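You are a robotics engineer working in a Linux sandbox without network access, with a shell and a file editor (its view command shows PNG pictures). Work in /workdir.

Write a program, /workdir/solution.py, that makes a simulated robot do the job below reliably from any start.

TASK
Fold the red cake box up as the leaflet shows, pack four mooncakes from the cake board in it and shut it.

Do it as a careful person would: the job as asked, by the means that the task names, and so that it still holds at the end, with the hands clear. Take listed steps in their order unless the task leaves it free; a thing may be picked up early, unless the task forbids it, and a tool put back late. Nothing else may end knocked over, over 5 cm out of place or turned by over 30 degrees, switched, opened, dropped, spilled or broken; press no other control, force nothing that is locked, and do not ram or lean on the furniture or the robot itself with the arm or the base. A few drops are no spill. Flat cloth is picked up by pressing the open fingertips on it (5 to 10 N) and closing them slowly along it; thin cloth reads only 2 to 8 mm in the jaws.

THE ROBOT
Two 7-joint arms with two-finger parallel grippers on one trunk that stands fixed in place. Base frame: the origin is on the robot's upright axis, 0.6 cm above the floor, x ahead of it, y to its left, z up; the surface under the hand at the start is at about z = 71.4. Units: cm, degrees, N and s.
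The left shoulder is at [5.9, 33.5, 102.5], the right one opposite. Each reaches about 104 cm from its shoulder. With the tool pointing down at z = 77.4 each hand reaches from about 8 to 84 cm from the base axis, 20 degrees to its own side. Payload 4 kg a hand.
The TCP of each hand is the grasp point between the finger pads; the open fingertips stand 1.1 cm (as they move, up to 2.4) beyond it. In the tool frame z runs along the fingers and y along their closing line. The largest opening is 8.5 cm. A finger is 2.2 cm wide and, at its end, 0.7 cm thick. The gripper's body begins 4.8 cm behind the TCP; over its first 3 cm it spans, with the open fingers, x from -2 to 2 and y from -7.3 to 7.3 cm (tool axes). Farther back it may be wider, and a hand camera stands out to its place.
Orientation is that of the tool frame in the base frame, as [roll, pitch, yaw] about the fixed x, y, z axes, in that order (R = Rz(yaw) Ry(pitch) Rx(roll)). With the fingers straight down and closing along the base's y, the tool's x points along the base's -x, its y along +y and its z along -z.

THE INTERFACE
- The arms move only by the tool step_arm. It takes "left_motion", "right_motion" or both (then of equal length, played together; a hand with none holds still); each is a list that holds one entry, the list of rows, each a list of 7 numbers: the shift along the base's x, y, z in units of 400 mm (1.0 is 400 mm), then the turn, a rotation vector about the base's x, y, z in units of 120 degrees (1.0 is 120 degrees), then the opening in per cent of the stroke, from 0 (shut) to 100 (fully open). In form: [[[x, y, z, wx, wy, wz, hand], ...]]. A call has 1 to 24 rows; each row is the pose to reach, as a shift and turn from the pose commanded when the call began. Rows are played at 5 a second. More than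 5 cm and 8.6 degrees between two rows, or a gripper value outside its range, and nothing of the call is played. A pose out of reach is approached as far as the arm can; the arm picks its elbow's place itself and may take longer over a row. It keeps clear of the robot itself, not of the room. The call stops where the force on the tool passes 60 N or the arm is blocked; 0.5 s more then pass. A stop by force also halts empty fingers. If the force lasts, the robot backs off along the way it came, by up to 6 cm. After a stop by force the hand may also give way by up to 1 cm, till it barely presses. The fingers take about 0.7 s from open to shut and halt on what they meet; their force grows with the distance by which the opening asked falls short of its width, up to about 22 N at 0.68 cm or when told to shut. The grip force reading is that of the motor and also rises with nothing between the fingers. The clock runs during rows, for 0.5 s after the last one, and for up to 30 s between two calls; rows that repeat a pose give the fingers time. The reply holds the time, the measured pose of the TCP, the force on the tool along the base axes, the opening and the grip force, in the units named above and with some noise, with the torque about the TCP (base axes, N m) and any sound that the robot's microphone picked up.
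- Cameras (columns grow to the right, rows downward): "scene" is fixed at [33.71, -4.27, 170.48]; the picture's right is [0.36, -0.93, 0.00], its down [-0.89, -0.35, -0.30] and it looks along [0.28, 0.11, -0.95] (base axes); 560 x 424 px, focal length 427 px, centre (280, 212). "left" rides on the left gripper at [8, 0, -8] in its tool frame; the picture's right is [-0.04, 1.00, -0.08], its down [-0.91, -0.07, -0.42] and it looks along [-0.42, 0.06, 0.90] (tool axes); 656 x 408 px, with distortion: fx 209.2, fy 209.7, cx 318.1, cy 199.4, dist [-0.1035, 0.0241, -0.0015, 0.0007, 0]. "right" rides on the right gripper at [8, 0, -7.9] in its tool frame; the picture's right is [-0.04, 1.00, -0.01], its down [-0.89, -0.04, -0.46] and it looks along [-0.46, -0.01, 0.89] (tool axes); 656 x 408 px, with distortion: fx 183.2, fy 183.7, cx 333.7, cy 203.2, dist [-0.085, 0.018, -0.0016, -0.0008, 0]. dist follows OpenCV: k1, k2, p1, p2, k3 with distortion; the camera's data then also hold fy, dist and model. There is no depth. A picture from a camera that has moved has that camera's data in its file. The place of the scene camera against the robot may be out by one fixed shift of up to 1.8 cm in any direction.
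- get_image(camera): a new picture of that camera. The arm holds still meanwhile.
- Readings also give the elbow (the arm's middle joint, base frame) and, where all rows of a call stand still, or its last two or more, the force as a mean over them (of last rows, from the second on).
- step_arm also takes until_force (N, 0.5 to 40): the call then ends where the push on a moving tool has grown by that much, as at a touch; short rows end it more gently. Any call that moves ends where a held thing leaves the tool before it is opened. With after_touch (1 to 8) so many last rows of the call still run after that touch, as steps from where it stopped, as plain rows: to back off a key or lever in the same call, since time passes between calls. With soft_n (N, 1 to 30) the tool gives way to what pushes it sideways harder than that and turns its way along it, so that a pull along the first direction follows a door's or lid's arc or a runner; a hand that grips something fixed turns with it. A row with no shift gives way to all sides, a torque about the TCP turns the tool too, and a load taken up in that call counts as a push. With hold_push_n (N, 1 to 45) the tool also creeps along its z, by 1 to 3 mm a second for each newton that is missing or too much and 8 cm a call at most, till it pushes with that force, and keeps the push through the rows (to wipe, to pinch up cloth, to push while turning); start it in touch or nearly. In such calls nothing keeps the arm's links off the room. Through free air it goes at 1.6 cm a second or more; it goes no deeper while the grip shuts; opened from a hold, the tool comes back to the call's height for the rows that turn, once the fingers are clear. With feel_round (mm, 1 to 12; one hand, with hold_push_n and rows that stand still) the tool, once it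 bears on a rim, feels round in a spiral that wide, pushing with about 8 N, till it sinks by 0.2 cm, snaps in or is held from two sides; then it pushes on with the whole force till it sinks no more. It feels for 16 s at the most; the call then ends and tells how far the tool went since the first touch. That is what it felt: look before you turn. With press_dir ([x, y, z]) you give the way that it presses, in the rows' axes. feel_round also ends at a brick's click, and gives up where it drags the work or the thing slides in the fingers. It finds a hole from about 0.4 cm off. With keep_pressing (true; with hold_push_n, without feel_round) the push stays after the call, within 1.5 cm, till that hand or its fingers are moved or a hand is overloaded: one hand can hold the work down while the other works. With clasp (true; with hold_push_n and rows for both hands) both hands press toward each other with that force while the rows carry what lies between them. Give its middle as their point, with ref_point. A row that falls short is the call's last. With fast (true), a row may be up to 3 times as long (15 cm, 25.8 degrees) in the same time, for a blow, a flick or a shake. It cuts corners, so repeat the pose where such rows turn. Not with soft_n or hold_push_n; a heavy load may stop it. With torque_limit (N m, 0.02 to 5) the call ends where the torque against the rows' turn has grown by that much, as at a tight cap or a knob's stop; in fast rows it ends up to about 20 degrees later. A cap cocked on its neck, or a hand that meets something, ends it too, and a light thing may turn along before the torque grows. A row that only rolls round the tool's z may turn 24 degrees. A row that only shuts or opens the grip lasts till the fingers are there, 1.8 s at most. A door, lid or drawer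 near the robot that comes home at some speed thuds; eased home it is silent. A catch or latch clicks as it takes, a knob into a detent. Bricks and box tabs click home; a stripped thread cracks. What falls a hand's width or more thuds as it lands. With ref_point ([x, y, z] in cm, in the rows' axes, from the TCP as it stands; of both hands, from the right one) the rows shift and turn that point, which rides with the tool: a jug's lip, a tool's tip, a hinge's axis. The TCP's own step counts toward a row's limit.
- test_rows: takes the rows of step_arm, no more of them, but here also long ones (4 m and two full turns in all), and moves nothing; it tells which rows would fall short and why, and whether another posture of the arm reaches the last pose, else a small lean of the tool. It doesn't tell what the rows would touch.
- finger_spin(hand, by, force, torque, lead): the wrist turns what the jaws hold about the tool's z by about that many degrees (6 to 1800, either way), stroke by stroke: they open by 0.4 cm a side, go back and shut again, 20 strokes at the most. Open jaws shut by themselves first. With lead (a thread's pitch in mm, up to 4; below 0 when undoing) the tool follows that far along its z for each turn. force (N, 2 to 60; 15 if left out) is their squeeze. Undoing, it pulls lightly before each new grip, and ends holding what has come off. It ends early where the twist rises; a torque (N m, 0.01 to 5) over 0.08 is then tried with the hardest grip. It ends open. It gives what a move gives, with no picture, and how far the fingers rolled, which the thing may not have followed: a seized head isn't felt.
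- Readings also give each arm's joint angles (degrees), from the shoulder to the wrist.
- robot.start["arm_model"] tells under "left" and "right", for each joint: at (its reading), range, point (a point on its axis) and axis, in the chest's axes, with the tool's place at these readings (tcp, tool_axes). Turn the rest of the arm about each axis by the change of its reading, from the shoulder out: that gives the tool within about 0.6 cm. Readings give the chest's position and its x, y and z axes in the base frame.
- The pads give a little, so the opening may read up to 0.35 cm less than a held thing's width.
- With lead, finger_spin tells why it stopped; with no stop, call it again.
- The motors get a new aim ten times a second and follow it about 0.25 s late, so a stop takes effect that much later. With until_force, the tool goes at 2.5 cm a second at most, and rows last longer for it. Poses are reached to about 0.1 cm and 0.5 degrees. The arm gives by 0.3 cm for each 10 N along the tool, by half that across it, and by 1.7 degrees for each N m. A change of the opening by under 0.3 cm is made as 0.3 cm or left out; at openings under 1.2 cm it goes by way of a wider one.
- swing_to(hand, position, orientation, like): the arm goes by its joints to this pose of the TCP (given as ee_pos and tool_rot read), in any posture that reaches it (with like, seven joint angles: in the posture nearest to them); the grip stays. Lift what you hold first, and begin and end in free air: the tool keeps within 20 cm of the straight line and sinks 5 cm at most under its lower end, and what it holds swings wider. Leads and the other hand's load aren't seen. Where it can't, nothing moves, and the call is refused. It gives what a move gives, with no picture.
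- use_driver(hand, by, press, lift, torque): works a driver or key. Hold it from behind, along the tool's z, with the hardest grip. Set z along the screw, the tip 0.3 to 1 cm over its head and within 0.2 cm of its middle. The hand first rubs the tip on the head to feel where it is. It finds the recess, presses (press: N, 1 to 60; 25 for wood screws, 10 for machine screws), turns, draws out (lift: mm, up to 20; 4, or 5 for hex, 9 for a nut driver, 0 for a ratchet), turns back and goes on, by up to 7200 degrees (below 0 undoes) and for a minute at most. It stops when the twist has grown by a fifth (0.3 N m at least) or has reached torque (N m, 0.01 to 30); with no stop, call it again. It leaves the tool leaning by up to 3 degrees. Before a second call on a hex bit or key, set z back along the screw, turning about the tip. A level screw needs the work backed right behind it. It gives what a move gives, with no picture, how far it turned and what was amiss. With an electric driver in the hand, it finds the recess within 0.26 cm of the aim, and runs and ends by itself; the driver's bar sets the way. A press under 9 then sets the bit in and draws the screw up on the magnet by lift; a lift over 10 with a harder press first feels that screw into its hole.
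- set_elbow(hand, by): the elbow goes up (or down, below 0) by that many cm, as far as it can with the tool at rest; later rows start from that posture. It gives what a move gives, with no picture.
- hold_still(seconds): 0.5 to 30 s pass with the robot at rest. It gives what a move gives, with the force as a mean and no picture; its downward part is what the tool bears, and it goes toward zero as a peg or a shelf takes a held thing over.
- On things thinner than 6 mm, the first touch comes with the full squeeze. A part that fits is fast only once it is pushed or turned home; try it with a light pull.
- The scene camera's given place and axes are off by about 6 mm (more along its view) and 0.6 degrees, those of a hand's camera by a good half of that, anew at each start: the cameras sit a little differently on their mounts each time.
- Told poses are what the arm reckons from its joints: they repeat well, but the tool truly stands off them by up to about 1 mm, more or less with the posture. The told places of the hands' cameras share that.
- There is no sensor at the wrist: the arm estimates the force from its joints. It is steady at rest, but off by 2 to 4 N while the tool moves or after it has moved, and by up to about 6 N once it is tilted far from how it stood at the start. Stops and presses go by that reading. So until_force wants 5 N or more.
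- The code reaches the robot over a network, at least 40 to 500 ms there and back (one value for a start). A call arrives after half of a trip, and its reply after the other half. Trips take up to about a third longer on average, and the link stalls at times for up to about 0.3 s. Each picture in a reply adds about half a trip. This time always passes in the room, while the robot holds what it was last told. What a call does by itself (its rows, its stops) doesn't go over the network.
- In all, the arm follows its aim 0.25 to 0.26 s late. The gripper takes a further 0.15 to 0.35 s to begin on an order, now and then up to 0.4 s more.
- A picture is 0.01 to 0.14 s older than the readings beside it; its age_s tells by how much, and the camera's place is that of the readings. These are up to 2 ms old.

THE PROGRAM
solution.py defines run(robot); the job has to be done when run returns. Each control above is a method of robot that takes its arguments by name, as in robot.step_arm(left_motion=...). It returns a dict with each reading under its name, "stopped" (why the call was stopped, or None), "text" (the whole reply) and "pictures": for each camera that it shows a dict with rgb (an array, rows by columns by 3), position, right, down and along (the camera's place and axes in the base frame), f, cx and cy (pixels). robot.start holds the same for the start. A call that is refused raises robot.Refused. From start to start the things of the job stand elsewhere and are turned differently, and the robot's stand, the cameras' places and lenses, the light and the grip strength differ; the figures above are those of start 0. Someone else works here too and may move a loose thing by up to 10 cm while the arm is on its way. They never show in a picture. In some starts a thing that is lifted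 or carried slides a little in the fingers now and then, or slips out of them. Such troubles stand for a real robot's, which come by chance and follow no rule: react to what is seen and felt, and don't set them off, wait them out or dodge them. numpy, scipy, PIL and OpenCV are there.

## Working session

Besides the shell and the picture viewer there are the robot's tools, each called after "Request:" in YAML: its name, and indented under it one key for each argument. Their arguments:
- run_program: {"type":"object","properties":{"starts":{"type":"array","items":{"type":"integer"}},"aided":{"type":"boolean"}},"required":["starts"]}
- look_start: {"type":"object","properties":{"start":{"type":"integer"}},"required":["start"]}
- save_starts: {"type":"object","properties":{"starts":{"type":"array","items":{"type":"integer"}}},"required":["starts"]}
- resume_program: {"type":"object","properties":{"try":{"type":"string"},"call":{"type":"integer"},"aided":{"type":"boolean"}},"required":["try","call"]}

Start 0 reads:
time_s: 0.0
left_ee_pos: [50.45, 20.24, 102.72]
left_tool_rot: [-179.9, 0.1, -180.0]
left_contact_force: [0.0, 0.0, 0.0]
left_ft_torque: [0.0, 0.0, 0.0]
left_finger_gap: 8.52
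left_grip_force: 0.1
left_joint angles: [-12.3, 28.5, -45.5, 81.3, 20.3, 78.5, 146.3]
left_elbow: [25.11, 37.91, 139.7]
right_ee_pos: [51.31, -17.79, 102.21]
right_tool_rot: [-180.0, 0.0, 180.0]
right_contact_force: [0.0, 0.0, 0.0]
right_ft_torque: [0.0, 0.0, 0.0]
right_finger_gap: 8.52
right_grip_force: 0.0
right_joint angles: [-7.3, 30.3, -43.2, 78.7, 20.6, 78.9, 144.2]
right_elbow: [26.59, -36.4, 139.0]
chest position: [0.0, -0.02, 102.49]
chest axes: [[1.0, 0.0, 0.0], [0.0, 1.0, 0.0], [0.0, 0.0, 1.0]]
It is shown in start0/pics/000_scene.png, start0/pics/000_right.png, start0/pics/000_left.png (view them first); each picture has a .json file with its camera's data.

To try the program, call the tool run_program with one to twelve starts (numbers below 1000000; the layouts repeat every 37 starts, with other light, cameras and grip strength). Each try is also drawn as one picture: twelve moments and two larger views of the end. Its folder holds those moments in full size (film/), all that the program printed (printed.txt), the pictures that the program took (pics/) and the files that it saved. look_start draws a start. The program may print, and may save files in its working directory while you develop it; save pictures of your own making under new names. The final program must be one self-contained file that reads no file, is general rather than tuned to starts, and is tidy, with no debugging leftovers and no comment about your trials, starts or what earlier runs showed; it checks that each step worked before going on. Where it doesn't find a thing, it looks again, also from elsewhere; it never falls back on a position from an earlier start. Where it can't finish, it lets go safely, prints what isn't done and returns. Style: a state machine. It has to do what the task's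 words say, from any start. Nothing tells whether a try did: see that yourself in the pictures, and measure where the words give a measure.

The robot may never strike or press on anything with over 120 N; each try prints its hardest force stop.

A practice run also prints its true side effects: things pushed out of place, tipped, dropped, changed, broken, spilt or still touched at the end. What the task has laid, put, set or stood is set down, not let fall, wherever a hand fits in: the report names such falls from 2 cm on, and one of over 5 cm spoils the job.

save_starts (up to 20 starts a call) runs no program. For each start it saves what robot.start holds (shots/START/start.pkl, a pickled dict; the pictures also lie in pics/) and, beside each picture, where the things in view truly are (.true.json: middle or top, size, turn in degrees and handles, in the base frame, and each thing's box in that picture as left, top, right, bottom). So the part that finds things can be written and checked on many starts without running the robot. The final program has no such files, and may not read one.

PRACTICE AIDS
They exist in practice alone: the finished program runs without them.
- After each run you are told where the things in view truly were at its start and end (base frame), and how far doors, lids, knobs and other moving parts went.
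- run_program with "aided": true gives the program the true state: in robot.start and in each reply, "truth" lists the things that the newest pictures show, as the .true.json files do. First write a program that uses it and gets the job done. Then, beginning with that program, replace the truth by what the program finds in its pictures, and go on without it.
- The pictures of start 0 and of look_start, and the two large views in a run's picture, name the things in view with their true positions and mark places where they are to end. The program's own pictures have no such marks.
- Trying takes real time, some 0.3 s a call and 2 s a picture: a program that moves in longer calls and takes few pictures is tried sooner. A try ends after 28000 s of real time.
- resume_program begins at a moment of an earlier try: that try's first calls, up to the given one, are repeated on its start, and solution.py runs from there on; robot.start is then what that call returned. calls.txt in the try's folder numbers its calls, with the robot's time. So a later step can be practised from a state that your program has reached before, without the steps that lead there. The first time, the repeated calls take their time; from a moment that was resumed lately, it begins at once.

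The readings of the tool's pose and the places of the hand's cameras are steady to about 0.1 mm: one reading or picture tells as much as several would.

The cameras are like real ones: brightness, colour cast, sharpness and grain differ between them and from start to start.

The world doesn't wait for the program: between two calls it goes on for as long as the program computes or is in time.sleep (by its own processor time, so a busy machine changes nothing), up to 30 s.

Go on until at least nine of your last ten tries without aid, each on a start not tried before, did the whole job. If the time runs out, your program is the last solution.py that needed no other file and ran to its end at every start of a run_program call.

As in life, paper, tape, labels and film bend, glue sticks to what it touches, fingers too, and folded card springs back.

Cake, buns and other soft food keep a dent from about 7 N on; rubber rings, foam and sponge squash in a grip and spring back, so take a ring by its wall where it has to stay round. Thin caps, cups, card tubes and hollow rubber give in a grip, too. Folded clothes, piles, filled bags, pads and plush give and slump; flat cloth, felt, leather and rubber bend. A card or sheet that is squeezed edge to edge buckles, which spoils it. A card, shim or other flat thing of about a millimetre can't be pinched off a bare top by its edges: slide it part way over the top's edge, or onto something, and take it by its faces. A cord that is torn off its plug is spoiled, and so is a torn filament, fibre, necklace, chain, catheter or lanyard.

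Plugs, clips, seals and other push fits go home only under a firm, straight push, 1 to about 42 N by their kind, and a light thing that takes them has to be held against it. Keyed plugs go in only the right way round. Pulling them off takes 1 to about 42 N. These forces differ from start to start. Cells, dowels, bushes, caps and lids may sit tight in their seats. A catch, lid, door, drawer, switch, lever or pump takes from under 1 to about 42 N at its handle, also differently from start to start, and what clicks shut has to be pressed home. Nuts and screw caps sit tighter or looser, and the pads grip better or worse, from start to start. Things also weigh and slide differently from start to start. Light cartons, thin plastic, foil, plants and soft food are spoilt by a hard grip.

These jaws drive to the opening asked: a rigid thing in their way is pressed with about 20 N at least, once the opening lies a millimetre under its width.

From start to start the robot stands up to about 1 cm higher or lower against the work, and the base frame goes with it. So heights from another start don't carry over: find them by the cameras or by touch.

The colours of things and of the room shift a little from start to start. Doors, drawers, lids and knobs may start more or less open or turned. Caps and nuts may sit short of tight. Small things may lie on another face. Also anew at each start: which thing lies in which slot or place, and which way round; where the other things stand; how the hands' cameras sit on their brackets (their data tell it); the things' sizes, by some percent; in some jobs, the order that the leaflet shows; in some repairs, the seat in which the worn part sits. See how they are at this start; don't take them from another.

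```bash
cd /workdir && ls -laR . | head -50 && cat start0/pics/*.json; nproc; free -g; python3 -V
```

```text
.:
total 16
drwxr-xr-x  4 agent agent 4096 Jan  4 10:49 .
drwxr-xr-x 22 root  root  4096 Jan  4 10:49 ..
drwxr-xr-x  2 agent agent 4096 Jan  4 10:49 pics
drwxr-xr-x  3 agent agent 4096 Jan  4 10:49 start0

./pics:
total 8
drwxr-xr-x 2 agent agent 4096 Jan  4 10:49 .
drwxr-xr-x 4 agent agent 4096 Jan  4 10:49 ..

./start0:
total 12
drwxr-xr-x 3 agent agent 4096 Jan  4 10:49 .
drwxr-xr-x 4 agent agent 4096 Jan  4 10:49 ..
drwxr-xr-x 2 agent agent 4096 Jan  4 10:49 pics

./start0/pics:
total 1104
drwxr-xr-x 2 agent agent   4096 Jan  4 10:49 .
drwxr-xr-x 3 agent agent   4096 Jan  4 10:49 ..
-rw-r--r-- 1 agent agent    275 Jan  1  1970 000_left.json
-rw-r--r-- 1 agent agent 328911 Jan  1  1970 000_left.png
-rw-r--r-- 1 agent agent    273 Jan  1  1970 000_right.json
-rw-r--r-- 1 agent agent 428614 Jan  1  1970 000_right.png
-rw-r--r-- 1 agent agent    194 Jan  1  1970 000_scene.json
-rw-r--r-- 1 agent agent 346128 Jan  1  1970 000_scene.png
{"position": [42.45, 20.24, 110.65], "right": [0.0354, 0.9964, 0.0762], "down": [0.9053, -0.0642, 0.4199], "along": [0.4232, 0.0542, -0.9044], "f": 209.2, "cx": 318.1, "cy": 199.4, "fy": 209.7, "dist": [-0.1035, 0.0241, -0.0015, 0.0007, 0], "model": "radial", "age_s": 0.051}{"position": [43.36, -17.78, 110.02], "right": [0.0401, 0.9991, 0.0129], "down": [0.887, -0.0416, 0.46], "along": [0.4601, -0.0071, -0.8879], "f": 183.2, "cx": 333.7, "cy": 203.2, "fy": 183.7, "dist": [-0.085, 0.018, -0.0016, -0.0008, 0], "model": "radial", "age_s": 0.036}{"position": [33.71, -4.27, 170.48], "right": [0.3625, -0.932, 0.0], "down": [-0.8886, -0.3457, -0.3015], "along": [0.281, 0.1093, -0.9535], "f": 427.2, "cx": 280.0, "cy": 212.0, "age_s": 0.072}2
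               total        used        free      shared  buff/cache   available
Mem:               3           0           3           0           0           3
Swap:              0           0           0
Python 3.13.15
```

View /workdir/start0/pics/000_scene.png

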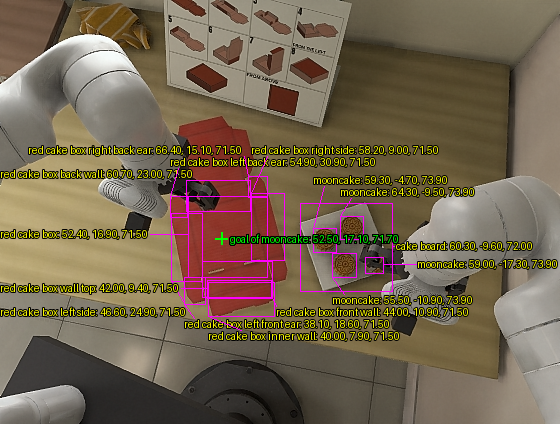

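View /workdir/start0/pics/000_right.png

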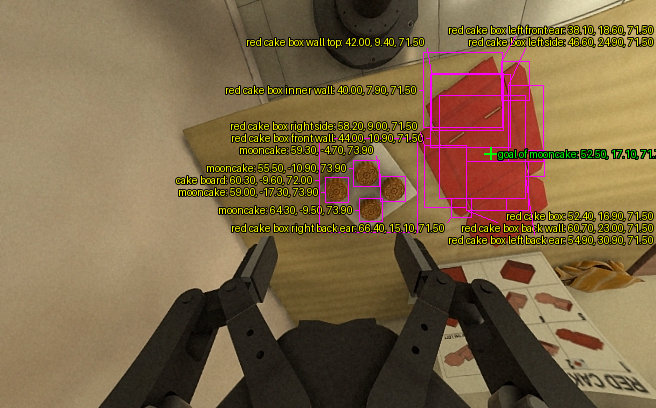

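View /workdir/start0/pics/000_left.png

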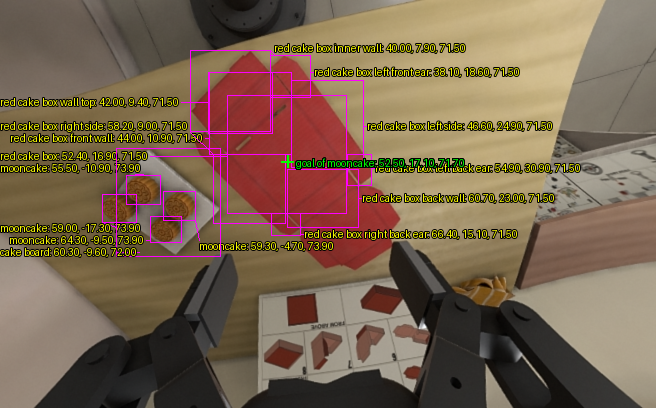

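Request:
save_starts:
  starts: [0,1,2,3,4,5,6,7,8,9,10,11,12,13,14,15,16,17,18,19]

```text
shots/0: start.pkl, pics/000_scene.true.json, pics/000_right.true.json, pics/000_left.true.json
shots/1: start.pkl, pics/000_scene.true.json, pics/000_right.true.json, pics/000_left.true.json
shots/2: start.pkl, pics/000_scene.true.json, pics/000_right.true.json, pics/000_left.true.json
shots/3: start.pkl, pics/000_scene.true.json, pics/000_right.true.json, pics/000_left.true.json
shots/4: start.pkl, pics/000_scene.true.json, pics/000_right.true.json, pics/000_left.true.json
shots/5: start.pkl, pics/000_scene.true.json, pics/000_right.true.json, pics/000_left.true.json
shots/6: start.pkl, pics/000_scene.true.json, pics/000_right.true.json, pics/000_left.true.json
shots/7: start.pkl, pics/000_scene.true.json, pics/000_right.true.json, pics/000_left.true.json
shots/8: start.pkl, pics/000_scene.true.json, pics/000_right.true.json, pics/000_left.true.json
shots/9: start.pkl, pics/000_scene.true.json, pics/000_right.true.json, pics/000_left.true.json
shots/10: start.pkl, pics/000_scene.true.json, pics/000_right.true.json, pics/000_left.true.json
shots/11: start.pkl, pics/000_scene.true.json, pics/000_right.true.json, pics/000_left.true.json
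shots/12: start.pkl, pics/000_scene.true.json, pics/000_right.true.json, pics/000_left.true.json
shots/13: start.pkl, pics/000_scene.true.json, pics/000_right.true.json, pics/000_left.true.json
shots/14: start.pkl, pics/000_scene.true.json, pics/000_right.true.json, pics/000_left.true.json
shots/15: start.pkl, pics/000_scene.true.json, pics/000_right.true.json, pics/000_left.true.json
shots/16: start.pkl, pics/000_scene.true.json, pics/000_right.true.json, pics/000_left.true.json
shots/17: start.pkl, pics/000_scene.true.json, pics/000_right.true.json, pics/000_left.true.json
shots/18: start.pkl, pics/000_scene.true.json, pics/000_right.true.json, pics/000_left.true.json
shots/19: start.pkl, pics/000_scene.true.json, pics/000_right.true.json, pics/000_left.true.json
```

```bash
cd /workdir && ls -R shots/0 && cat shots/0/pics/000_scene.true.json; echo; cat shots/0/pics/000_left.true.json; python3 -c "
import pickle
d=pickle.load(open('shots/0/start.pkl','rb'))
for k,v in d.items():
    if k=='pictures':
        for c,p in v.items(): print(c,{a:(b.shape if hasattr(b,'shape') and a=='rgb' else b) for a,b in p.items()})
    else: print(k,':',v)
"
```

```text
shots/0:
pics
start.pkl

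shots/0/pics:
000_left.json
000_left.png
000_left.true.json
000_right.json
000_right.png
000_right.true.json
000_scene.json
000_scene.png
000_scene.true.json
{"time_s": 0.0, "things": [{"name": "red cake box", "centre": [52.4, 16.9, 71.5], "size": [15.3, 16.3, 0.3], "yaw": -54.0, "tilt": 0, "foot_top_z": [71.4, 71.7], "box": [188, 196, 267, 277]}, {"name": "mooncake", "centre": [59.0, -17.3, 73.9], "size": [5.2, 5.2, 2.6], "yaw": -100.0, "tilt": 0, "foot_top_z": [72.5, 75.2], "box": [365, 257, 383, 273]}, {"name": "red cake box inside", "top": [52.5, 17.1, 71.7], "size": [12.6, 12.6], "yaw": -54.0}, {"name": "mooncake", "centre": [55.5, -10.9, 73.9], "size": [5.2, 5.2, 2.6], "yaw": 81.0, "tilt": 0, "foot_top_z": [72.5, 75.2], "box": [332, 253, 356, 277]}, {"name": "mooncake", "centre": [64.3, -9.5, 73.9], "size": [5.2, 5.2, 2.6], "yaw": 150.0, "tilt": 0, "foot_top_z": [72.5, 75.2], "box": [340, 216, 363, 239]}, {"name": "mooncake", "centre": [59.3, -4.7, 73.9], "size": [5.2, 5.2, 2.6], "yaw": 117.0, "tilt": 0, "foot_top_z": [72.5, 75.2], "box": [313, 228, 336, 252]}, {"name": "red cake box left side", "centre": [46.6, 24.9, 71.5], "moves": "turns", "axis": [0.81, 0.59, 0.0], "pivot": [47.8, 23.1, 71.5], "now": 0.0, "shut_open": [90.0, 0.0], "box": [171, 213, 202, 281]}, {"name": "cake board", "centre": [60.3, -9.6, 72.0], "size": [16.8, 16.8, 1.1], "yaw": 130.0, "tilt": 0, "foot_top_z": [71.4, 72.5], "box": [300, 203, 392, 291]}, {"name": "red cake box back wall", "centre": [60.7, 23.0, 71.5], "moves": "turns", "axis": [0.59, -0.81, 0.0], "pivot": [58.9, 21.8, 71.5], "now": -0.0, "shut_open": [90.0, 0.0], "box": [186, 180, 250, 211]}, {"name": "red cake box front wall", "centre": [44.0, 10.9, 71.5], "moves": "turns", "axis": [-0.59, 0.81, 0.0], "pivot": [45.8, 12.1, 71.5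], "now": -0.0, "shut_open": [90.0, 0.0], "box": [202, 261, 272, 297]}, {"name": "red cake box left back ear", "centre": [54.9, 30.9, 71.5], "handles": [[56.8, 31.3, 71.5]], "moves": "turns", "axis": [0.59, -0.81, 0.0], "pivot": [52.8, 29.5, 71.5], "now": 0.0, "shut_open": [90.0, 0.0], "box": [170, 196, 187, 217]}, {"name": "red cake box left front ear", "centre": [38.1, 18.6, 71.5], "handles": [[36.9, 16.7, 71.5]], "moves": "turns", "axis": [-0.59, 0.81, 0.0], "pivot": [40.2, 20.3, 71.5], "now": -0.0, "shut_open": [90.0, 0.0], "box": [184, 277, 205, 304]}, {"name": "red cake box right side", "centre": [58.2, 9.0, 71.5], "moves": "turns", "axis": [-0.81, -0.59, 0.0], "pivot": [56.9, 10.8, 71.5], "now": 0.0, "shut_open": [90.0, 0.0], "box": [251, 193, 284, 260]}, {"name": "red cake box wall top", "centre": [42.0, 9.4, 71.5], "moves": "turns", "axis": [-0.59, 0.81, 0.0], "pivot": [42.3, 9.6, 71.5], "now": -0.0, "shut_open": [90.0, 0.0], "box": [207, 280, 271, 298]}, {"name": "red cake box inner wall", "centre": [40.0, 7.9, 71.5], "handles": [[39.0, 7.2, 71.5]], "moves": "turns", "axis": [-0.59, 0.81, 0.0], "pivot": [41.8, 9.2, 71.5], "now": 0.0, "shut_open": [90.0, 0.0], "box": [208, 282, 274, 316]}, {"name": "red cake box right back ear", "centre": [66.4, 15.1, 71.5], "handles": [[67.6, 16.5, 71.5]], "moves": "turns", "axis": [0.59, -0.81, 0.0], "pivot": [64.5, 13.6, 71.5], "now": 0.0, "shut_open": [90.0, 0.0], "box": [248, 176, 267, 197]}]}
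{"time_s": 0.0, "things": [{"name": "red cake box", "centre": [52.4, 16.9, 71.5], "size": [15.3, 16.3, 0.3], "yaw": -54.0, "tilt": 0, "foot_top_z": [71.4, 71.7], "box": [227, 95, 346, 213]}, {"name": "mooncake", "centre": [59.0, -17.3, 73.9], "size": [5.2, 5.2, 2.6], "yaw": -100.0, "tilt": 0, "foot_top_z": [72.5, 75.2], "box": [102, 194, 136, 222]}, {"name": "red cake box inside", "top": [52.5, 17.1, 71.7], "size": [12.6, 12.6], "yaw": -54.0}, {"name": "mooncake", "centre": [55.5, -10.9, 73.9], "size": [5.2, 5.2, 2.6], "yaw": 81.0, "tilt": 0, "foot_top_z": [72.5, 75.2], "box": [126, 175, 160, 204]}, {"name": "mooncake", "centre": [64.3, -9.5, 73.9], "size": [5.2, 5.2, 2.6], "yaw": 150.0, "tilt": 0, "foot_top_z": [72.5, 75.2], "box": [150, 216, 181, 242]}, {"name": "mooncake", "centre": [59.3, -4.7, 73.9], "size": [5.2, 5.2, 2.6], "yaw": 117.0, "tilt": 0, "foot_top_z": [72.5, 75.2], "box": [163, 191, 195, 220]}, {"name": "red cake box left side", "centre": [46.6, 24.9, 71.5], "moves": "turns", "axis": [0.81, 0.59, 0.0], "pivot": [47.8, 23.1, 71.5], "now": 0.0, "shut_open": [90.0, 0.0], "box": [291, 80, 363, 167]}, {"name": "cake board", "centre": [60.3, -9.6, 72.0], "size": [16.8, 16.8, 1.1], "yaw": 130.0, "tilt": 0, "foot_top_z": [71.4, 72.5], "box": [116, 148, 220, 256]}, {"name": "red cake box back wall", "centre": [60.7, 23.0, 71.5], "moves": "turns", "axis": [0.59, -0.81, 0.0], "pivot": [58.9, 21.8, 71.5], "now": -0.0, "shut_open": [90.0, 0.0], "box": [287, 169, 358, 227]}, {"name": "red cake box front wall", "centre": [44.0, 10.9, 71.5], "moves": "turns", "axis": [-0.59, 0.81, 0.0], "pivot": [45.8, 12.1, 71.5], "now": -0.0, "shut_open": [90.0, 0.0], "box": [209, 72, 291, 154]}, {"name": "red cake box left back ear", "centre": [54.9, 30.9, 71.5], "handles": [[56.8, 31.3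, 71.5]], "moves": "turns", "axis": [0.59, -0.81, 0.0], "pivot": [52.8, 29.5, 71.5], "now": 0.0, "shut_open": [90.0, 0.0], "box": [347, 154, 371, 185]}, {"name": "red cake box left front ear", "centre": [38.1, 18.6, 71.5], "handles": [[36.9, 16.7, 71.5]], "moves": "turns", "axis": [-0.59, 0.81, 0.0], "pivot": [40.2, 20.3, 71.5], "now": -0.0, "shut_open": [90.0, 0.0], "box": [270, 55, 310, 97]}, {"name": "red cake box right side", "centre": [58.2, 9.0, 71.5], "moves": "turns", "axis": [-0.81, -0.59, 0.0], "pivot": [56.9, 10.8, 71.5], "now": 0.0, "shut_open": [90.0, 0.0], "box": [213, 154, 285, 223]}, {"name": "red cake box wall top", "centre": [42.0, 9.4, 71.5], "moves": "turns", "axis": [-0.59, 0.81, 0.0], "pivot": [42.3, 9.6, 71.5], "now": -0.0, "shut_open": [90.0, 0.0], "box": [208, 72, 272, 133]}, {"name": "red cake box inner wall", "centre": [40.0, 7.9, 71.5], "handles": [[39.0, 7.2, 71.5]], "moves": "turns", "axis": [-0.59, 0.81, 0.0], "pivot": [41.8, 9.2, 71.5], "now": 0.0, "shut_open": [90.0, 0.0], "box": [190, 50, 270, 131]}, {"name": "red cake box right back ear", "centre": [66.4, 15.1, 71.5], "handles": [[67.6, 16.5, 71.5]], "moves": "turns", "axis": [0.59, -0.81, 0.0], "pivot": [64.5, 13.6, 71.5], "now": 0.0, "shut_open": [90.0, 0.0], "box": [271, 213, 300, 235]}]}stopped : None
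text : time_s: 0.0
left_ee_pos: [50.45, 20.24, 102.72]
left_tool_rot: [-179.9, 0.1, -180.0]
left_contact_force: [0.0, 0.0, 0.0]
left_ft_torque: [0.0, 0.0, 0.0]
left_finger_gap: 8.52
left_grip_force: 0.1
left_joint angles: [-12.3, 28.5, -45.5, 81.3, 20.3, 78.5, 146.3]
left_elbow: [25.11, 37.91, 139.7]
right_ee_pos: [51.31, -17.79, 102.21]
right_tool_rot: [-180.0, 0.0, 180.0]
right_contact_force: [0.0, 0.0, 0.0]
right_ft_torque: [0.0, 0.0, 0.0]
right_finger_gap: 8.52
right_grip_force: 0.0
right_joint angles: [-7.3, 30.3, -43.2, 78.7, 20.6, 78.9, 144.2]
right_elbow: [26.59, -36.4, 139.0]
chest position: [0.0, -0.02, 102.49]
chest axes: [[1.0, 0.0, 0.0], [0.0, 1.0, 0.0], [0.0, 0.0, 1.0]]
time_s : 0.0
left_ee_pos : [50.45, 20.24, 102.72]
left_tool_rot : [-179.9, 0.1, -180.0]
left_contact_force : [0.0, 0.0, 0.0]
left_ft_torque : [0.0, 0.0, 0.0]
left_finger_gap : 8.52
left_grip_force : 0.1
left_joint angles : [-12.3, 28.5, -45.5, 81.3, 20.3, 78.5, 146.3]
left_elbow : [25.11, 37.91, 139.7]
right_ee_pos : [51.31, -17.79, 102.21]
right_tool_rot : [-180.0, 0.0, 180.0]
right_contact_force : [0.0, 0.0, 0.0]
right_ft_torque : [0.0, 0.0, 0.0]
right_finger_gap : 8.52
right_grip_force : 0.0
right_joint angles : [-7.3, 30.3, -43.2, 78.7, 20.6, 78.9, 144.2]
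right_elbow : [26.59, -36.4, 139.0]
chest position : [0.0, -0.02, 102.49]
chest axes : [[1.0, 0.0, 0.0], [0.0, 1.0, 0.0], [0.0, 0.0, 1.0]]
scene {'position': array([ 33.71,  -4.27, 170.48]), 'right': array([ 0.3625, -0.932 ,  0.    ]), 'down': array([-0.8886, -0.3457, -0.3015]), 'along': array([ 0.281 ,  0.1093, -0.9535]), 'f': 427.2, 'cx': 280.0, 'cy': 212.0, 'age_s': 0.072, 'rgb': (424, 560, 3)}
right {'position': array([ 43.36, -17.78, 110.02]), 'right': array([0.0401, 0.9991, 0.0129]), 'down': array([ 0.887 , -0.0416,  0.46  ]), 'along': array([ 0.4601, -0.0071, -0.8879]), 'f': 183.2, 'cx': 333.7, 'cy': 203.2, 'fy': 183.7, 'dist': array([-0.085 ,  0.018 , -0.0016, -0.0008,  0.    ]), 'model': 'radial', 'age_s': 0.036, 'rgb': (408, 656, 3)}
left {'position': array([ 42.45,  20.24, 110.65]), 'right': array([0.0354, 0.9964, 0.0762]), 'down': array([ 0.9053, -0.0642,  0.4199]), 'along': array([ 0.4232,  0.0542, -0.9044]), 'f': 209.2, 'cx': 318.1, 'cy': 199.4, 'fy': 209.7, 'dist': array([-0.1035,  0.0241, -0.0015,  0.0007,  0.    ]), 'model': 'radial', 'age_s': 0.051, 'rgb': (408, 656, 3)}
arm_model : {'left': {'at': [-12.28, 28.53, -45.51, 81.27, 20.34, 78.51, 146.28], 'range': [[-175.0, 175.0], [-126.0, 126.0], [-175.0, 175.0], [2.0, 145.0], [-175.0, 175.0], [-117.0, 117.0], [-175.0, 175.0]], 'point': [[6.0, 33.0, -12.84], [5.89, 33.53, 0.0], [15.57, 36.29, 18.48], [25.09, 37.9, 37.18], [41.8, 26.04, 33.28], [50.42, 20.27, 31.19], [50.44, 20.24, 14.45]], 'axis': [[0.0, 0.0, -1.0], [-0.2128, 0.9771, 0.0], [0.4667, 0.1016, 0.8785], [0.4632, 0.8181, -0.3407], [0.8155, -0.544, -0.1975], [0.5549, 0.8319, 0.0], [0.0013, -0.0009, -1.0]], 'slides': [False, False, False, False, False, False, False], 'tcp': [50.46, 20.22, 0.24], 'tool_axes': [[-1.0, -0.0002, -0.0013], [-0.0002, 1.0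, -0.0009], [0.0013, -0.0009, -1.0]]}, 'right': {'at': [-7.33, 30.35, -43.17, 78.75, 20.63, 78.86, 144.22], 'range': [[-175.0, 175.0], [-126.0, 126.0], [-175.0, 175.0], [2.0, 145.0], [-175.0, 175.0], [-117.0, 117.0], [-175.0, 175.0]], 'point': [[6.0, -33.0, -12.84], [5.93, -33.53, 0.0], [16.39, -35.52, 18.16], [26.62, -36.37, 36.53], [42.89, -23.89, 32.73], [51.31, -17.8, 30.68], [51.3, -17.78, 13.94]], 'axis': [[0.0, 0.0, 1.0], [0.1276, 0.9918, 0.0], [-0.5011, 0.0645, -0.863], [-0.4925, 0.7987, 0.3457], [-0.7956, -0.5742, 0.193], [-0.5852, 0.8109, 0.0001], [-0.0001, -0.0001, 1.0]], 'slides': [False, False, False, False, False, False, False], 'tcp': [51.3, -17.78, -0.27], 'tool_axes': [[-1.0, -0.0006, -0.0001], [-0.0006, 1.0, 0.0001], [0.0001, 0.0001, -1.0]]}}
```

Request:
save_starts:
  starts: [20,21,22,23,24,25,26,27,28,29,30,31,32,33,34,35,36]

```text
shots/20: start.pkl, pics/000_scene.true.json, pics/000_right.true.json, pics/000_left.true.json
shots/21: start.pkl, pics/000_scene.true.json, pics/000_right.true.json, pics/000_left.true.json
shots/22: start.pkl, pics/000_scene.true.json, pics/000_right.true.json, pics/000_left.true.json
shots/23: start.pkl, pics/000_scene.true.json, pics/000_right.true.json, pics/000_left.true.json
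shots/24: start.pkl, pics/000_scene.true.json, pics/000_right.true.json, pics/000_left.true.json
shots/25: start.pkl, pics/000_scene.true.json, pics/000_right.true.json, pics/000_left.true.json
shots/26: start.pkl, pics/000_scene.true.json, pics/000_right.true.json, pics/000_left.true.json
shots/27: start.pkl, pics/000_scene.true.json, pics/000_right.true.json, pics/000_left.true.json
shots/28: start.pkl, pics/000_scene.true.json, pics/000_right.true.json, pics/000_left.true.json
shots/29: start.pkl, pics/000_scene.true.json, pics/000_right.true.json, pics/000_left.true.json
shots/30: start.pkl, pics/000_scene.true.json, pics/000_right.true.json, pics/000_left.true.json
shots/31: start.pkl, pics/000_scene.true.json, pics/000_right.true.json, pics/000_left.true.json
shots/32: start.pkl, pics/000_scene.true.json, pics/000_right.true.json, pics/000_left.true.json
shots/33: start.pkl, pics/000_scene.true.json, pics/000_right.true.json, pics/000_left.true.json
shots/34: start.pkl, pics/000_scene.true.json, pics/000_right.true.json, pics/000_left.true.json
shots/35: start.pkl, pics/000_scene.true.json, pics/000_right.true.json, pics/000_left.true.json
shots/36: start.pkl, pics/000_scene.true.json, pics/000_right.true.json, pics/000_left.true.json
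```

```bash
cd /workdir && mkdir -p tools v && cat > tools/mont.py <<'E'
import sys,cv2,numpy as np
def mont(files,cols,out,scale=1.0,labels=None):
    ims=[cv2.imread(f) if isinstance(f,str) else f for f in files]
    ims=[cv2.resize(i,None,fx=scale,fy=scale,interpolation=cv2.INTER_AREA if scale<1 else cv2.INTER_CUBIC) for i in ims]
    h=max(i.shape[0] for i in ims);w=max(i.shape[1] for i in ims)
    rows=(len(ims)+cols-1)//cols
    M=np.zeros((rows*h,cols*w,3),np.uint8)
    for k,i in enumerate(ims):
        r,c=divmod(k,cols);M[r*h:r*h+i.shape[0],c*w:c*w+i.shape[1]]=i
        l=labels[k] if labels else (files[k][-28:] if isinstance(files[k],str) else str(k))
        cv2.putText(M,l,(c*w+3,r*h+14),0,0.45,(0,255,255),1)
    cv2.imwrite(out,M)
if __name__=='__main__':
    mont(sys.argv[4:],int(sys.argv[2]),sys.argv[1],float(sys.argv[3]))
E
python3 - <<'E'
import json,numpy as np
for s in range(37):
    th={}
    cakes=[]
    for c in ['scene','left','right']:
        for t in json.load(open(f'shots/{s}/pics/000_{c}.true.json'))['things']:
            if t['name']=='mooncake':
                if t['centre'] not in [k['centre'] for k in cakes]: cakes.append(t)
            else: th[t['name']]=t
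    b=th['red cake box'];cb=th['cake board']
    print(s,b['centre'],b['size'],b['yaw'],'board',cb['centre'],cb['size'],cb['yaw'],len(cakes),cakes[0]['size'],len(th))
    if s==1: print(list(th))
E
python3 tools/mont.py v/a.png 4 0.8 $(for i in 0 1 2 3 4 5 6 7 8 9 10 11; do echo shots/$i/pics/000_scene.png; done)
python3 -c "
import cv2
i=cv2.imread('shots/0/pics/000_scene.png');cv2.imwrite('v/b.png',cv2.resize(i[0:330,140:420],None,fx=4,fy=4,interpolation=cv2.INTER_CUBIC))"
```

```text
0 [52.4, 16.9, 71.5] [15.3, 16.3, 0.3] -54.0 board [60.3, -9.6, 72.0] [16.8, 16.8, 1.1] 130.0 4 [5.2, 5.2, 2.6] 12Traceback (most recent call last):
  File "<stdin>", line 10, in <module>
KeyError: 'cake board'
```

View /workdir/v/a.png

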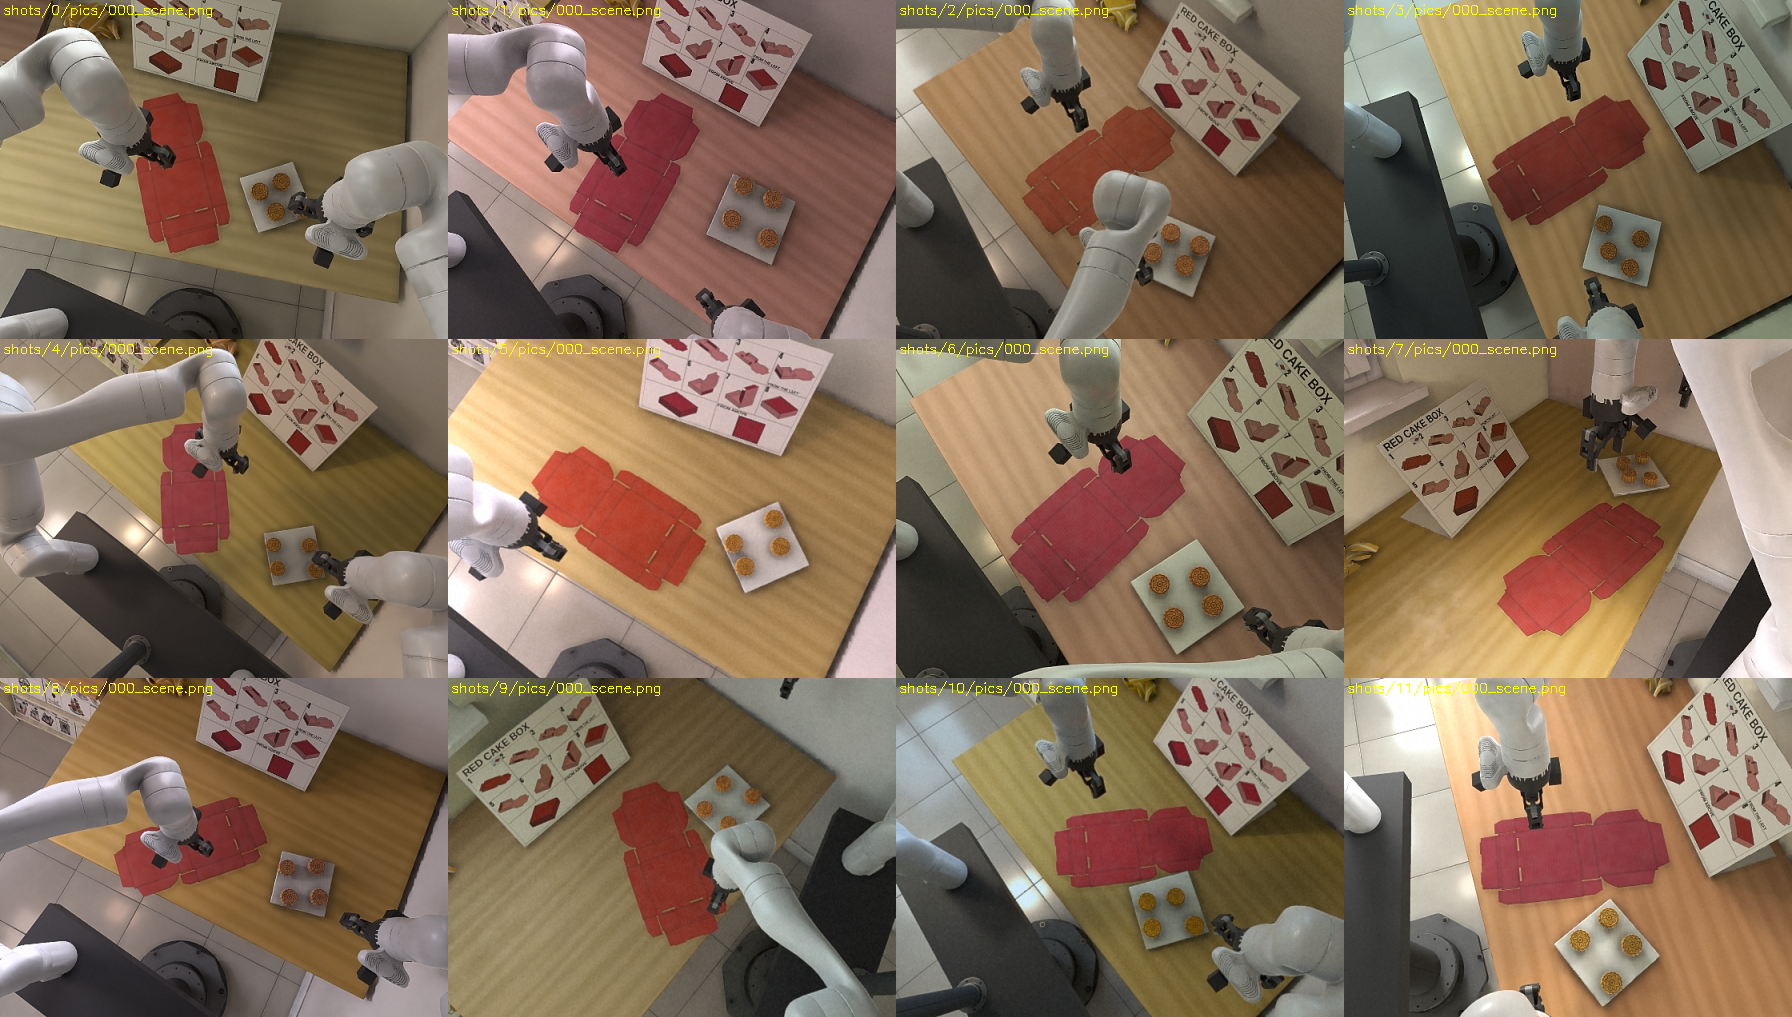

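View /workdir/v/b.png

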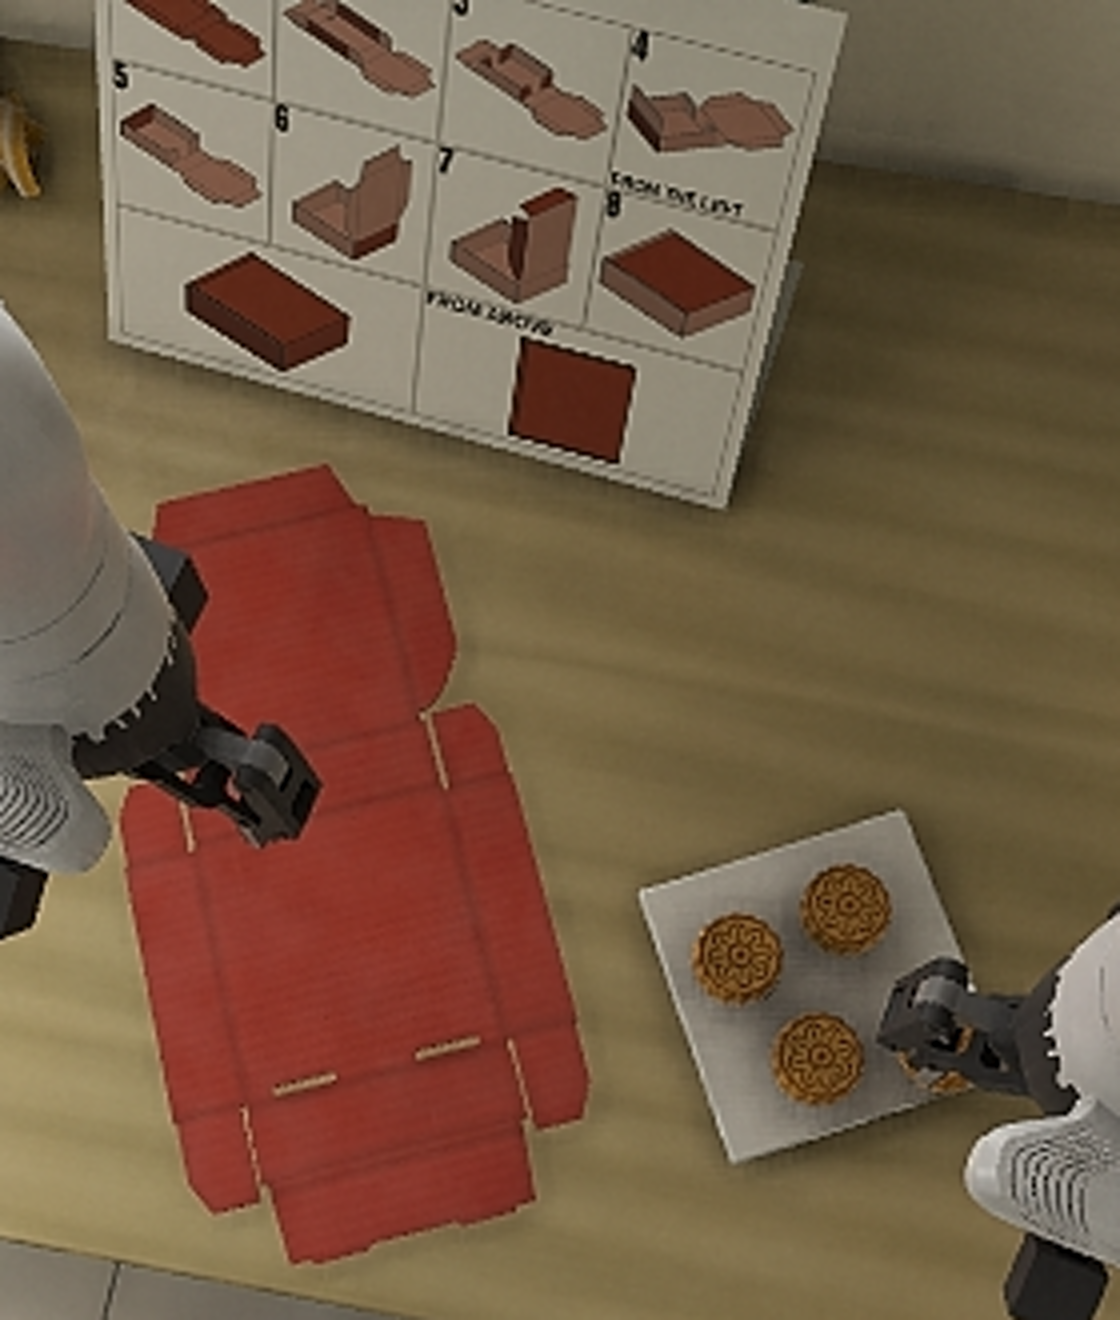

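```bash
cd /workdir && cat > tools/truth.py <<'E'
import json
def load(s):
    th={};cakes=[]
    for c in ['scene','left','right']:
        for t in json.load(open(f'/workdir/shots/{s}/pics/000_{c}.true.json'))['things']:
            if t['name']=='mooncake':
                if t['centre'] not in [k['centre'] for k in cakes]: cakes.append(t)
            else: th[t['name']]=t
    return th,cakes
E
python3 - <<'E'
import sys,pickle;sys.path.insert(0,'tools')
from truth import load
names=set()
for s in range(37):
    th,cakes=load(s)
    names|=set(th)
    d=pickle.load(open(f'shots/{s}/start.pkl','rb'))
    b=th['red cake box'];cb=th.get('cake board',{'centre':None,'size':None,'yaw':None})
    print(s,b['centre'],b['size'],b['yaw'],'board',cb['centre'],cb['size'],len(cakes),cakes[0]['centre'],cakes[0]['size'],len(th),d['pictures']['scene']['position'].round(), d['pictures']['scene']['f'])
print(names)
th,c=load(1)
for t in th.values(): print(t)
E
python3 tools/mont.py v/a.png 5 0.68 $(for i in $(seq 12 36); do echo shots/$i/pics/000_scene.png; done)
```

```text
0 [52.4, 16.9, 71.5] [15.3, 16.3, 0.3] -54.0 board [60.3, -9.6, 72.0] [16.8, 16.8, 1.1] 4 [59.0, -17.3, 73.9] [5.2, 5.2, 2.6] 12 [ 34.  -4. 170.] 427.2
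1 [53.1, 15.5, 72.9] [15.3, 16.3, 0.3] -69.0 board None None 4 [72.4, -21.4, 75.2] [5.2, 5.2, 2.5] 12 [ 46. -13. 174.] 447.1
2 [50.6, 17.8, 72.5] [15.3, 16.3, 0.3] -81.0 board [60.1, -13.5, 72.9] [18.0, 18.0, 1.2] 4 [62.1, -9.0, 74.9] [5.4, 5.4, 2.7] 12 [ 30. -32. 197.] 582.5
3 [48.3, 9.9, 71.8] [15.3, 16.3, 0.3] -78.0 board [59.6, -17.2, 72.2] [18.0, 18.0, 1.2] 4 [59.0, -23.4, 74.0] [4.9, 4.9, 2.4] 12 [ 47. -12. 173.] 440.7
4 [43.1, 14.8, 73.1] [15.3, 16.3, 0.3] -49.0 board [49.1, -23.5, 73.5] [17.8, 17.8, 1.3] 4 [54.6, -25.5, 75.5] [5.1, 5.1, 2.6] 12 [ 32.  -7. 173.] 357.7
5 [62.0, 16.6, 72.6] [15.3, 16.3, 0.3] 2.0 board None None 4 [84.2, -11.4, 74.9] [4.8, 4.8, 2.5] 12 [ 53.  -1. 176.] 485.8
6 [41.6, 7.5, 73.0] [15.3, 16.3, 0.3] -85.0 board [51.4, -20.3, 73.5] [19.2, 19.2, 1.2] 4 [47.8, -14.3, 75.3] [4.9, 4.9, 2.4] 12 [ 37. -14. 171.] 500.9
7 [48.9, 19.5, 72.7] [15.3, 16.3, 0.3] -5.0 board [60.0, -11.8, 73.2] [18.8, 18.8, 1.2] 4 [52.8, -11.1, 75.1] [4.9, 4.9, 2.6] 12 [ 18.  72. 147.] 430.2
8 [60.1, 16.4, 71.2] [15.3, 16.3, 0.3] 52.0 board [63.9, -16.0, 71.6] [17.1, 17.1, 1.2] 4 [57.5, -14.3, 73.4] [5.3, 5.3, 2.4] 12 [ 40.  -3. 176.] 410.6
9 [51.1, -4.5, 72.6] [15.3, 16.3, 0.3] -134.0 board None None 4 [50.7, -37.5, 75.0] [4.9, 4.9, 2.7] 12 [ 38.  26. 204.] 582.5
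10 [49.6, 12.0, 71.8] [15.3, 16.3, 0.3] -120.0 board [51.4, -13.7, 72.2] [18.7, 18.7, 1.3] 4 [54.3, -21.7, 74.1] [5.4, 5.4, 2.4] 12 [ 33. -17. 172.] 422.2
11 [53.3, 16.3, 72.3] [15.3, 16.3, 0.3] -91.0 board None None 4 [64.0, -17.1, 74.5] [5.0, 5.0, 2.4] 12 [ 53. -23. 171.] 500.5
12 [57.6, 6.1, 72.7] [15.3, 16.3, 0.3] -15.0 board [52.7, -25.0, 73.1] [17.3, 17.3, 1.2] 4 [47.4, -28.0, 75.0] [5.2, 5.2, 2.6] 12 [ 45.  21. 172.] 445.0
13 [48.6, 13.6, 71.5] [15.3, 16.3, 0.3] -68.0 board [57.7, -20.8, 71.9] [16.9, 16.9, 1.1] 4 [60.2, -27.3, 73.7] [5.1, 5.1, 2.4] 12 [ 39. -12. 170.] 407.5
14 [49.0, 17.5, 73.0] [15.3, 16.3, 0.3] 39.0 board None None 4 [74.1, -9.8, 75.4] [4.8, 4.8, 2.6] 12 [ 38. -10. 175.] 552.9
15 [53.7, 18.7, 72.9] [15.3, 16.3, 0.3] -61.0 board [61.0, -14.1, 73.3] [18.8, 18.8, 1.1] 4 [58.8, -10.7, 75.1] [4.8, 4.8, 2.6] 12 [ 41. -13. 171.] 384.5
16 [47.3, 8.1, 72.0] [15.3, 16.3, 0.3] 45.0 board [45.6, -17.6, 72.5] [17.4, 17.4, 1.2] 4 [50.0, -12.2, 74.4] [5.4, 5.4, 2.7] 12 [ 33.  19. 178.] 477.7
17 [47.8, -0.9, 72.0] [15.3, 16.3, 0.3] -66.0 board None None 4 [47.7, -30.3, 74.3] [5.0, 5.0, 2.8] 12 [ 38. -35. 175.] 479.9
18 [55.1, 5.8, 72.1] [15.3, 16.3, 0.3] -116.0 board [58.1, -27.1, 72.6] [18.0, 18.0, 1.1] 4 [64.8, -29.5, 74.4] [4.9, 4.9, 2.6] 12 [ 49.   7. 170.] 461.2
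19 [50.7, 28.6, 71.2] [15.3, 16.3, 0.3] -40.0 board [56.0, -5.8, 71.6] [18.6, 18.6, 1.2] 4 [60.1, -12.8, 73.5] [5.4, 5.4, 2.5] 12 [ 33.  10. 170.] 493.4
20 [56.3, 16.8, 72.2] [15.3, 16.3, 0.3] -64.0 board None None 4 [63.4, -8.1, 74.7] [5.2, 5.2, 2.8] 12 [ 49. -22. 168.] 453.9
21 [53.5, 0.3, 71.7] [15.3, 16.3, 0.3] -69.0 board [54.2, -24.3, 72.1] [18.4, 18.4, 1.3] 4 [49.8, -31.0, 74.1] [4.8, 4.8, 2.6] 12 [ 45. -17. 173.] 414.2
22 [42.4, 16.8, 72.7] [15.3, 16.3, 0.3] -63.0 board [53.5, -16.4, 73.1] [16.8, 16.8, 1.3] 4 [59.0, -12.9, 75.0] [5.3, 5.3, 2.5] 12 [ 29. -12. 169.] 420.5
23 [50.2, 20.2, 71.6] [15.3, 16.3, 0.3] -25.0 board [64.6, -16.7, 72.1] [17.5, 17.5, 1.2] 4 [69.9, -19.9, 73.9] [5.3, 5.3, 2.5] 12 [ 15.   1. 202.] 582.5
24 [51.6, 24.7, 72.2] [15.3, 16.3, 0.3] -45.0 board None None 4 [63.5, -8.0, 74.5] [5.0, 5.0, 2.5] 12 [ 42.  -3. 173.] 378.8
25 [51.5, 2.8, 73.0] [15.3, 16.3, 0.3] -93.0 board [55.5, -25.5, 73.5] [17.0, 17.0, 1.2] 4 [48.3, -29.9, 75.3] [4.6, 4.6, 2.5] 12 [ 25. -14. 178.] 450.5
26 [47.6, 15.5, 72.0] [15.3, 16.3, 0.3] -32.0 board [56.0, -18.7, 72.4] [17.4, 17.4, 1.1] 4 [50.6, -15.5, 74.2] [5.0, 5.0, 2.4] 12 [ 14.   0. 201.] 582.5
27 [45.2, 18.2, 72.3] [15.3, 16.3, 0.3] -73.0 board [52.3, -18.2, 72.8] [18.8, 18.8, 1.3] 4 [59.8, -18.5, 74.7] [5.0, 5.0, 2.7] 12 [ 16. -14. 200.] 582.5
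28 [51.5, 1.8, 72.8] [15.3, 16.3, 0.3] -86.0 board None None 4 [60.7, -31.4, 75.1] [5.4, 5.4, 2.5] 12 [ 45.  -8. 175.] 426.1
29 [47.2, 11.0, 72.1] [15.3, 16.3, 0.3] -122.0 board None None 4 [50.2, -21.8, 74.5] [4.9, 4.9, 2.6] 12 [ 32.  -7. 171.] 385.2
30 [48.4, 5.1, 71.5] [15.3, 16.3, 0.3] -22.0 board None None 4 [45.7, -27.0, 73.8] [4.6, 4.6, 2.4] 12 [ 29.  -9. 170.] 398.2
31 [64.0, 21.0, 72.0] [15.3, 16.3, 0.3] 36.0 board None None 4 [87.4, -12.2, 74.5] [4.8, 4.8, 2.8] 12 [ 43.  15. 175.] 451.1
32 [45.0, 17.0, 72.6] [15.3, 16.3, 0.3] -43.0 board [48.3, -12.4, 73.0] [17.9, 17.9, 1.2] 4 [47.1, -8.3, 75.0] [5.1, 5.1, 2.8] 12 [ 30.  72. 145.] 454.0
33 [48.4, 5.7, 71.7] [15.3, 16.3, 0.3] -88.0 board [53.7, -22.5, 72.1] [17.9, 17.9, 1.2] 4 [49.7, -16.3, 74.1] [4.8, 4.8, 2.7] 12 [ 36.  -9. 170.] 420.3
34 [54.5, 17.8, 72.5] [15.3, 16.3, 0.3] -83.0 board [66.0, -10.4, 73.0] [18.5, 18.5, 1.2] 4 [73.0, -10.1, 75.0] [4.7, 4.7, 2.7] 12 [ 45.  34. 172.] 473.4
35 [55.9, 13.0, 72.1] [15.3, 16.3, 0.3] -87.0 board [73.5, -10.6, 72.6] [18.5, 18.5, 1.3] 4 [65.6, -8.8, 74.5] [5.0, 5.0, 2.7] 12 [ 51.  -1. 175.] 424.7
36 [62.0, 17.1, 71.7] [15.3, 16.3, 0.3] -33.0 board [81.7, -11.1, 72.2] [17.8, 17.8, 1.1] 4 [87.9, -9.5, 74.0] [4.7, 4.7, 2.4] 12 [ 59.  12. 172.] 454.1
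{'red cake box', 'red cake box wall top', 'red cake box left back ear', 'red cake box left front ear', 'red cake box right front ear', 'red cake box left lid wing', 'red cake box lid flap', 'red cake box right back ear', 'red cake box left side', 'cake board', 'red cake box lid', 'red cake box right side', 'red cake box front wall', 'red cake box inner wall', 'red cake box right lid wing', 'red cake box inside', 'red cake box back wall'}
{'name': 'red cake box', 'centre': [53.1, 15.5, 72.9], 'size': [15.3, 16.3, 0.3], 'yaw': -69.0, 'tilt': 0, 'foot_top_z': [72.8, 73.1], 'box': [482, 106, 568, 212]}
{'name': 'red cake box inside', 'top': [53.3, 15.6, 73.1], 'size': [12.6, 12.6], 'yaw': -69.0}
{'name': 'red cake box left side', 'centre': [49.7, 24.7, 72.9], 'moves': 'turns', 'axis': [0.94, 0.35, 0.0], 'pivot': [50.4, 22.7, 72.9], 'now': 0.0, 'shut_open': [90.0, 0.0], 'box': [554, 97, 598, 184]}
{'name': 'red cake box front wall', 'centre': [43.4, 11.9, 72.9], 'moves': 'turns', 'axis': [-0.35, 0.94, 0.0], 'pivot': [45.5, 12.6, 72.9], 'now': -0.0, 'shut_open': [90.0, 0.0], 'box': [479, 79, 575, 146]}
{'name': 'red cake box right side', 'centre': [56.6, 6.3, 72.9], 'moves': 'turns', 'axis': [-0.94, -0.35, 0.0], 'pivot': [55.8, 8.3, 72.9], 'now': 0.0, 'shut_open': [90.0, 0.0], 'box': [462, 145, 488, 219]}
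{'name': 'red cake box back wall', 'centre': [62.8, 19.1, 72.9], 'moves': 'turns', 'axis': [0.35, -0.94, 0.0], 'pivot': [60.8, 18.4, 72.9], 'now': -0.0, 'shut_open': [90.0, 0.0], 'box': [487, 185, 555, 227]}
{'name': 'red cake box wall top', 'centre': [41.1, 11.0, 72.9], 'moves': 'turns', 'axis': [-0.35, 0.94, 0.0], 'pivot': [41.5, 11.1, 72.9], 'now': -0.0, 'shut_open': [90.0, 0.0], 'box': [482, 77, 573, 122]}
{'name': 'red cake box left front ear', 'centre': [39.8, 21.0, 72.9], 'handles': [[38.2, 19.4, 72.9]], 'moves': 'turns', 'axis': [-0.35, 0.94, 0.0], 'pivot': [42.3, 22.0, 72.9], 'now': -0.0, 'shut_open': [90.0, 0.0], 'box': [568, 61, 606, 109]}
{'name': 'red cake box left back ear', 'centre': [59.3, 28.3, 72.9], 'handles': [[61.3, 28.1, 72.9]], 'moves': 'turns', 'axis': [0.35, -0.94, 0.0], 'pivot': [57.0, 27.5, 72.9], 'now': 0.0, 'shut_open': [90.0, 0.0], 'box': [552, 177, 575, 202]}
{'name': 'red cake box inner wall', 'centre': [38.8, 10.1, 72.9], 'handles': [[37.6, 9.7, 72.9]], 'moves': 'turns', 'axis': [-0.35, 0.94, 0.0], 'pivot': [40.8, 10.9, 72.9], 'now': 0.0, 'shut_open': [90.0, 0.0], 'box': [480, 47, 579, 118]}
{'name': 'red cake box right front ear', 'centre': [46.7, 2.6, 72.9], 'handles': [[44.6, 2.3, 72.9]], 'moves': 'turns', 'axis': [-0.35, 0.94, 0.0], 'pivot': [49.3, 3.5, 72.9], 'now': -0.0, 'shut_open': [90.0, 0.0], 'box': [460, 115, 483, 154]}
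{'name': 'red cake box right back ear', 'centre': [66.2, 9.9, 72.9], 'handles': [[67.7, 11.0, 72.9]], 'moves': 'turns', 'axis': [0.35, -0.94, 0.0], 'pivot': [63.9, 9.0, 72.9], 'now': 0.0, 'shut_open': [90.0, 0.0], 'box': [470, 212, 487, 234]}
```

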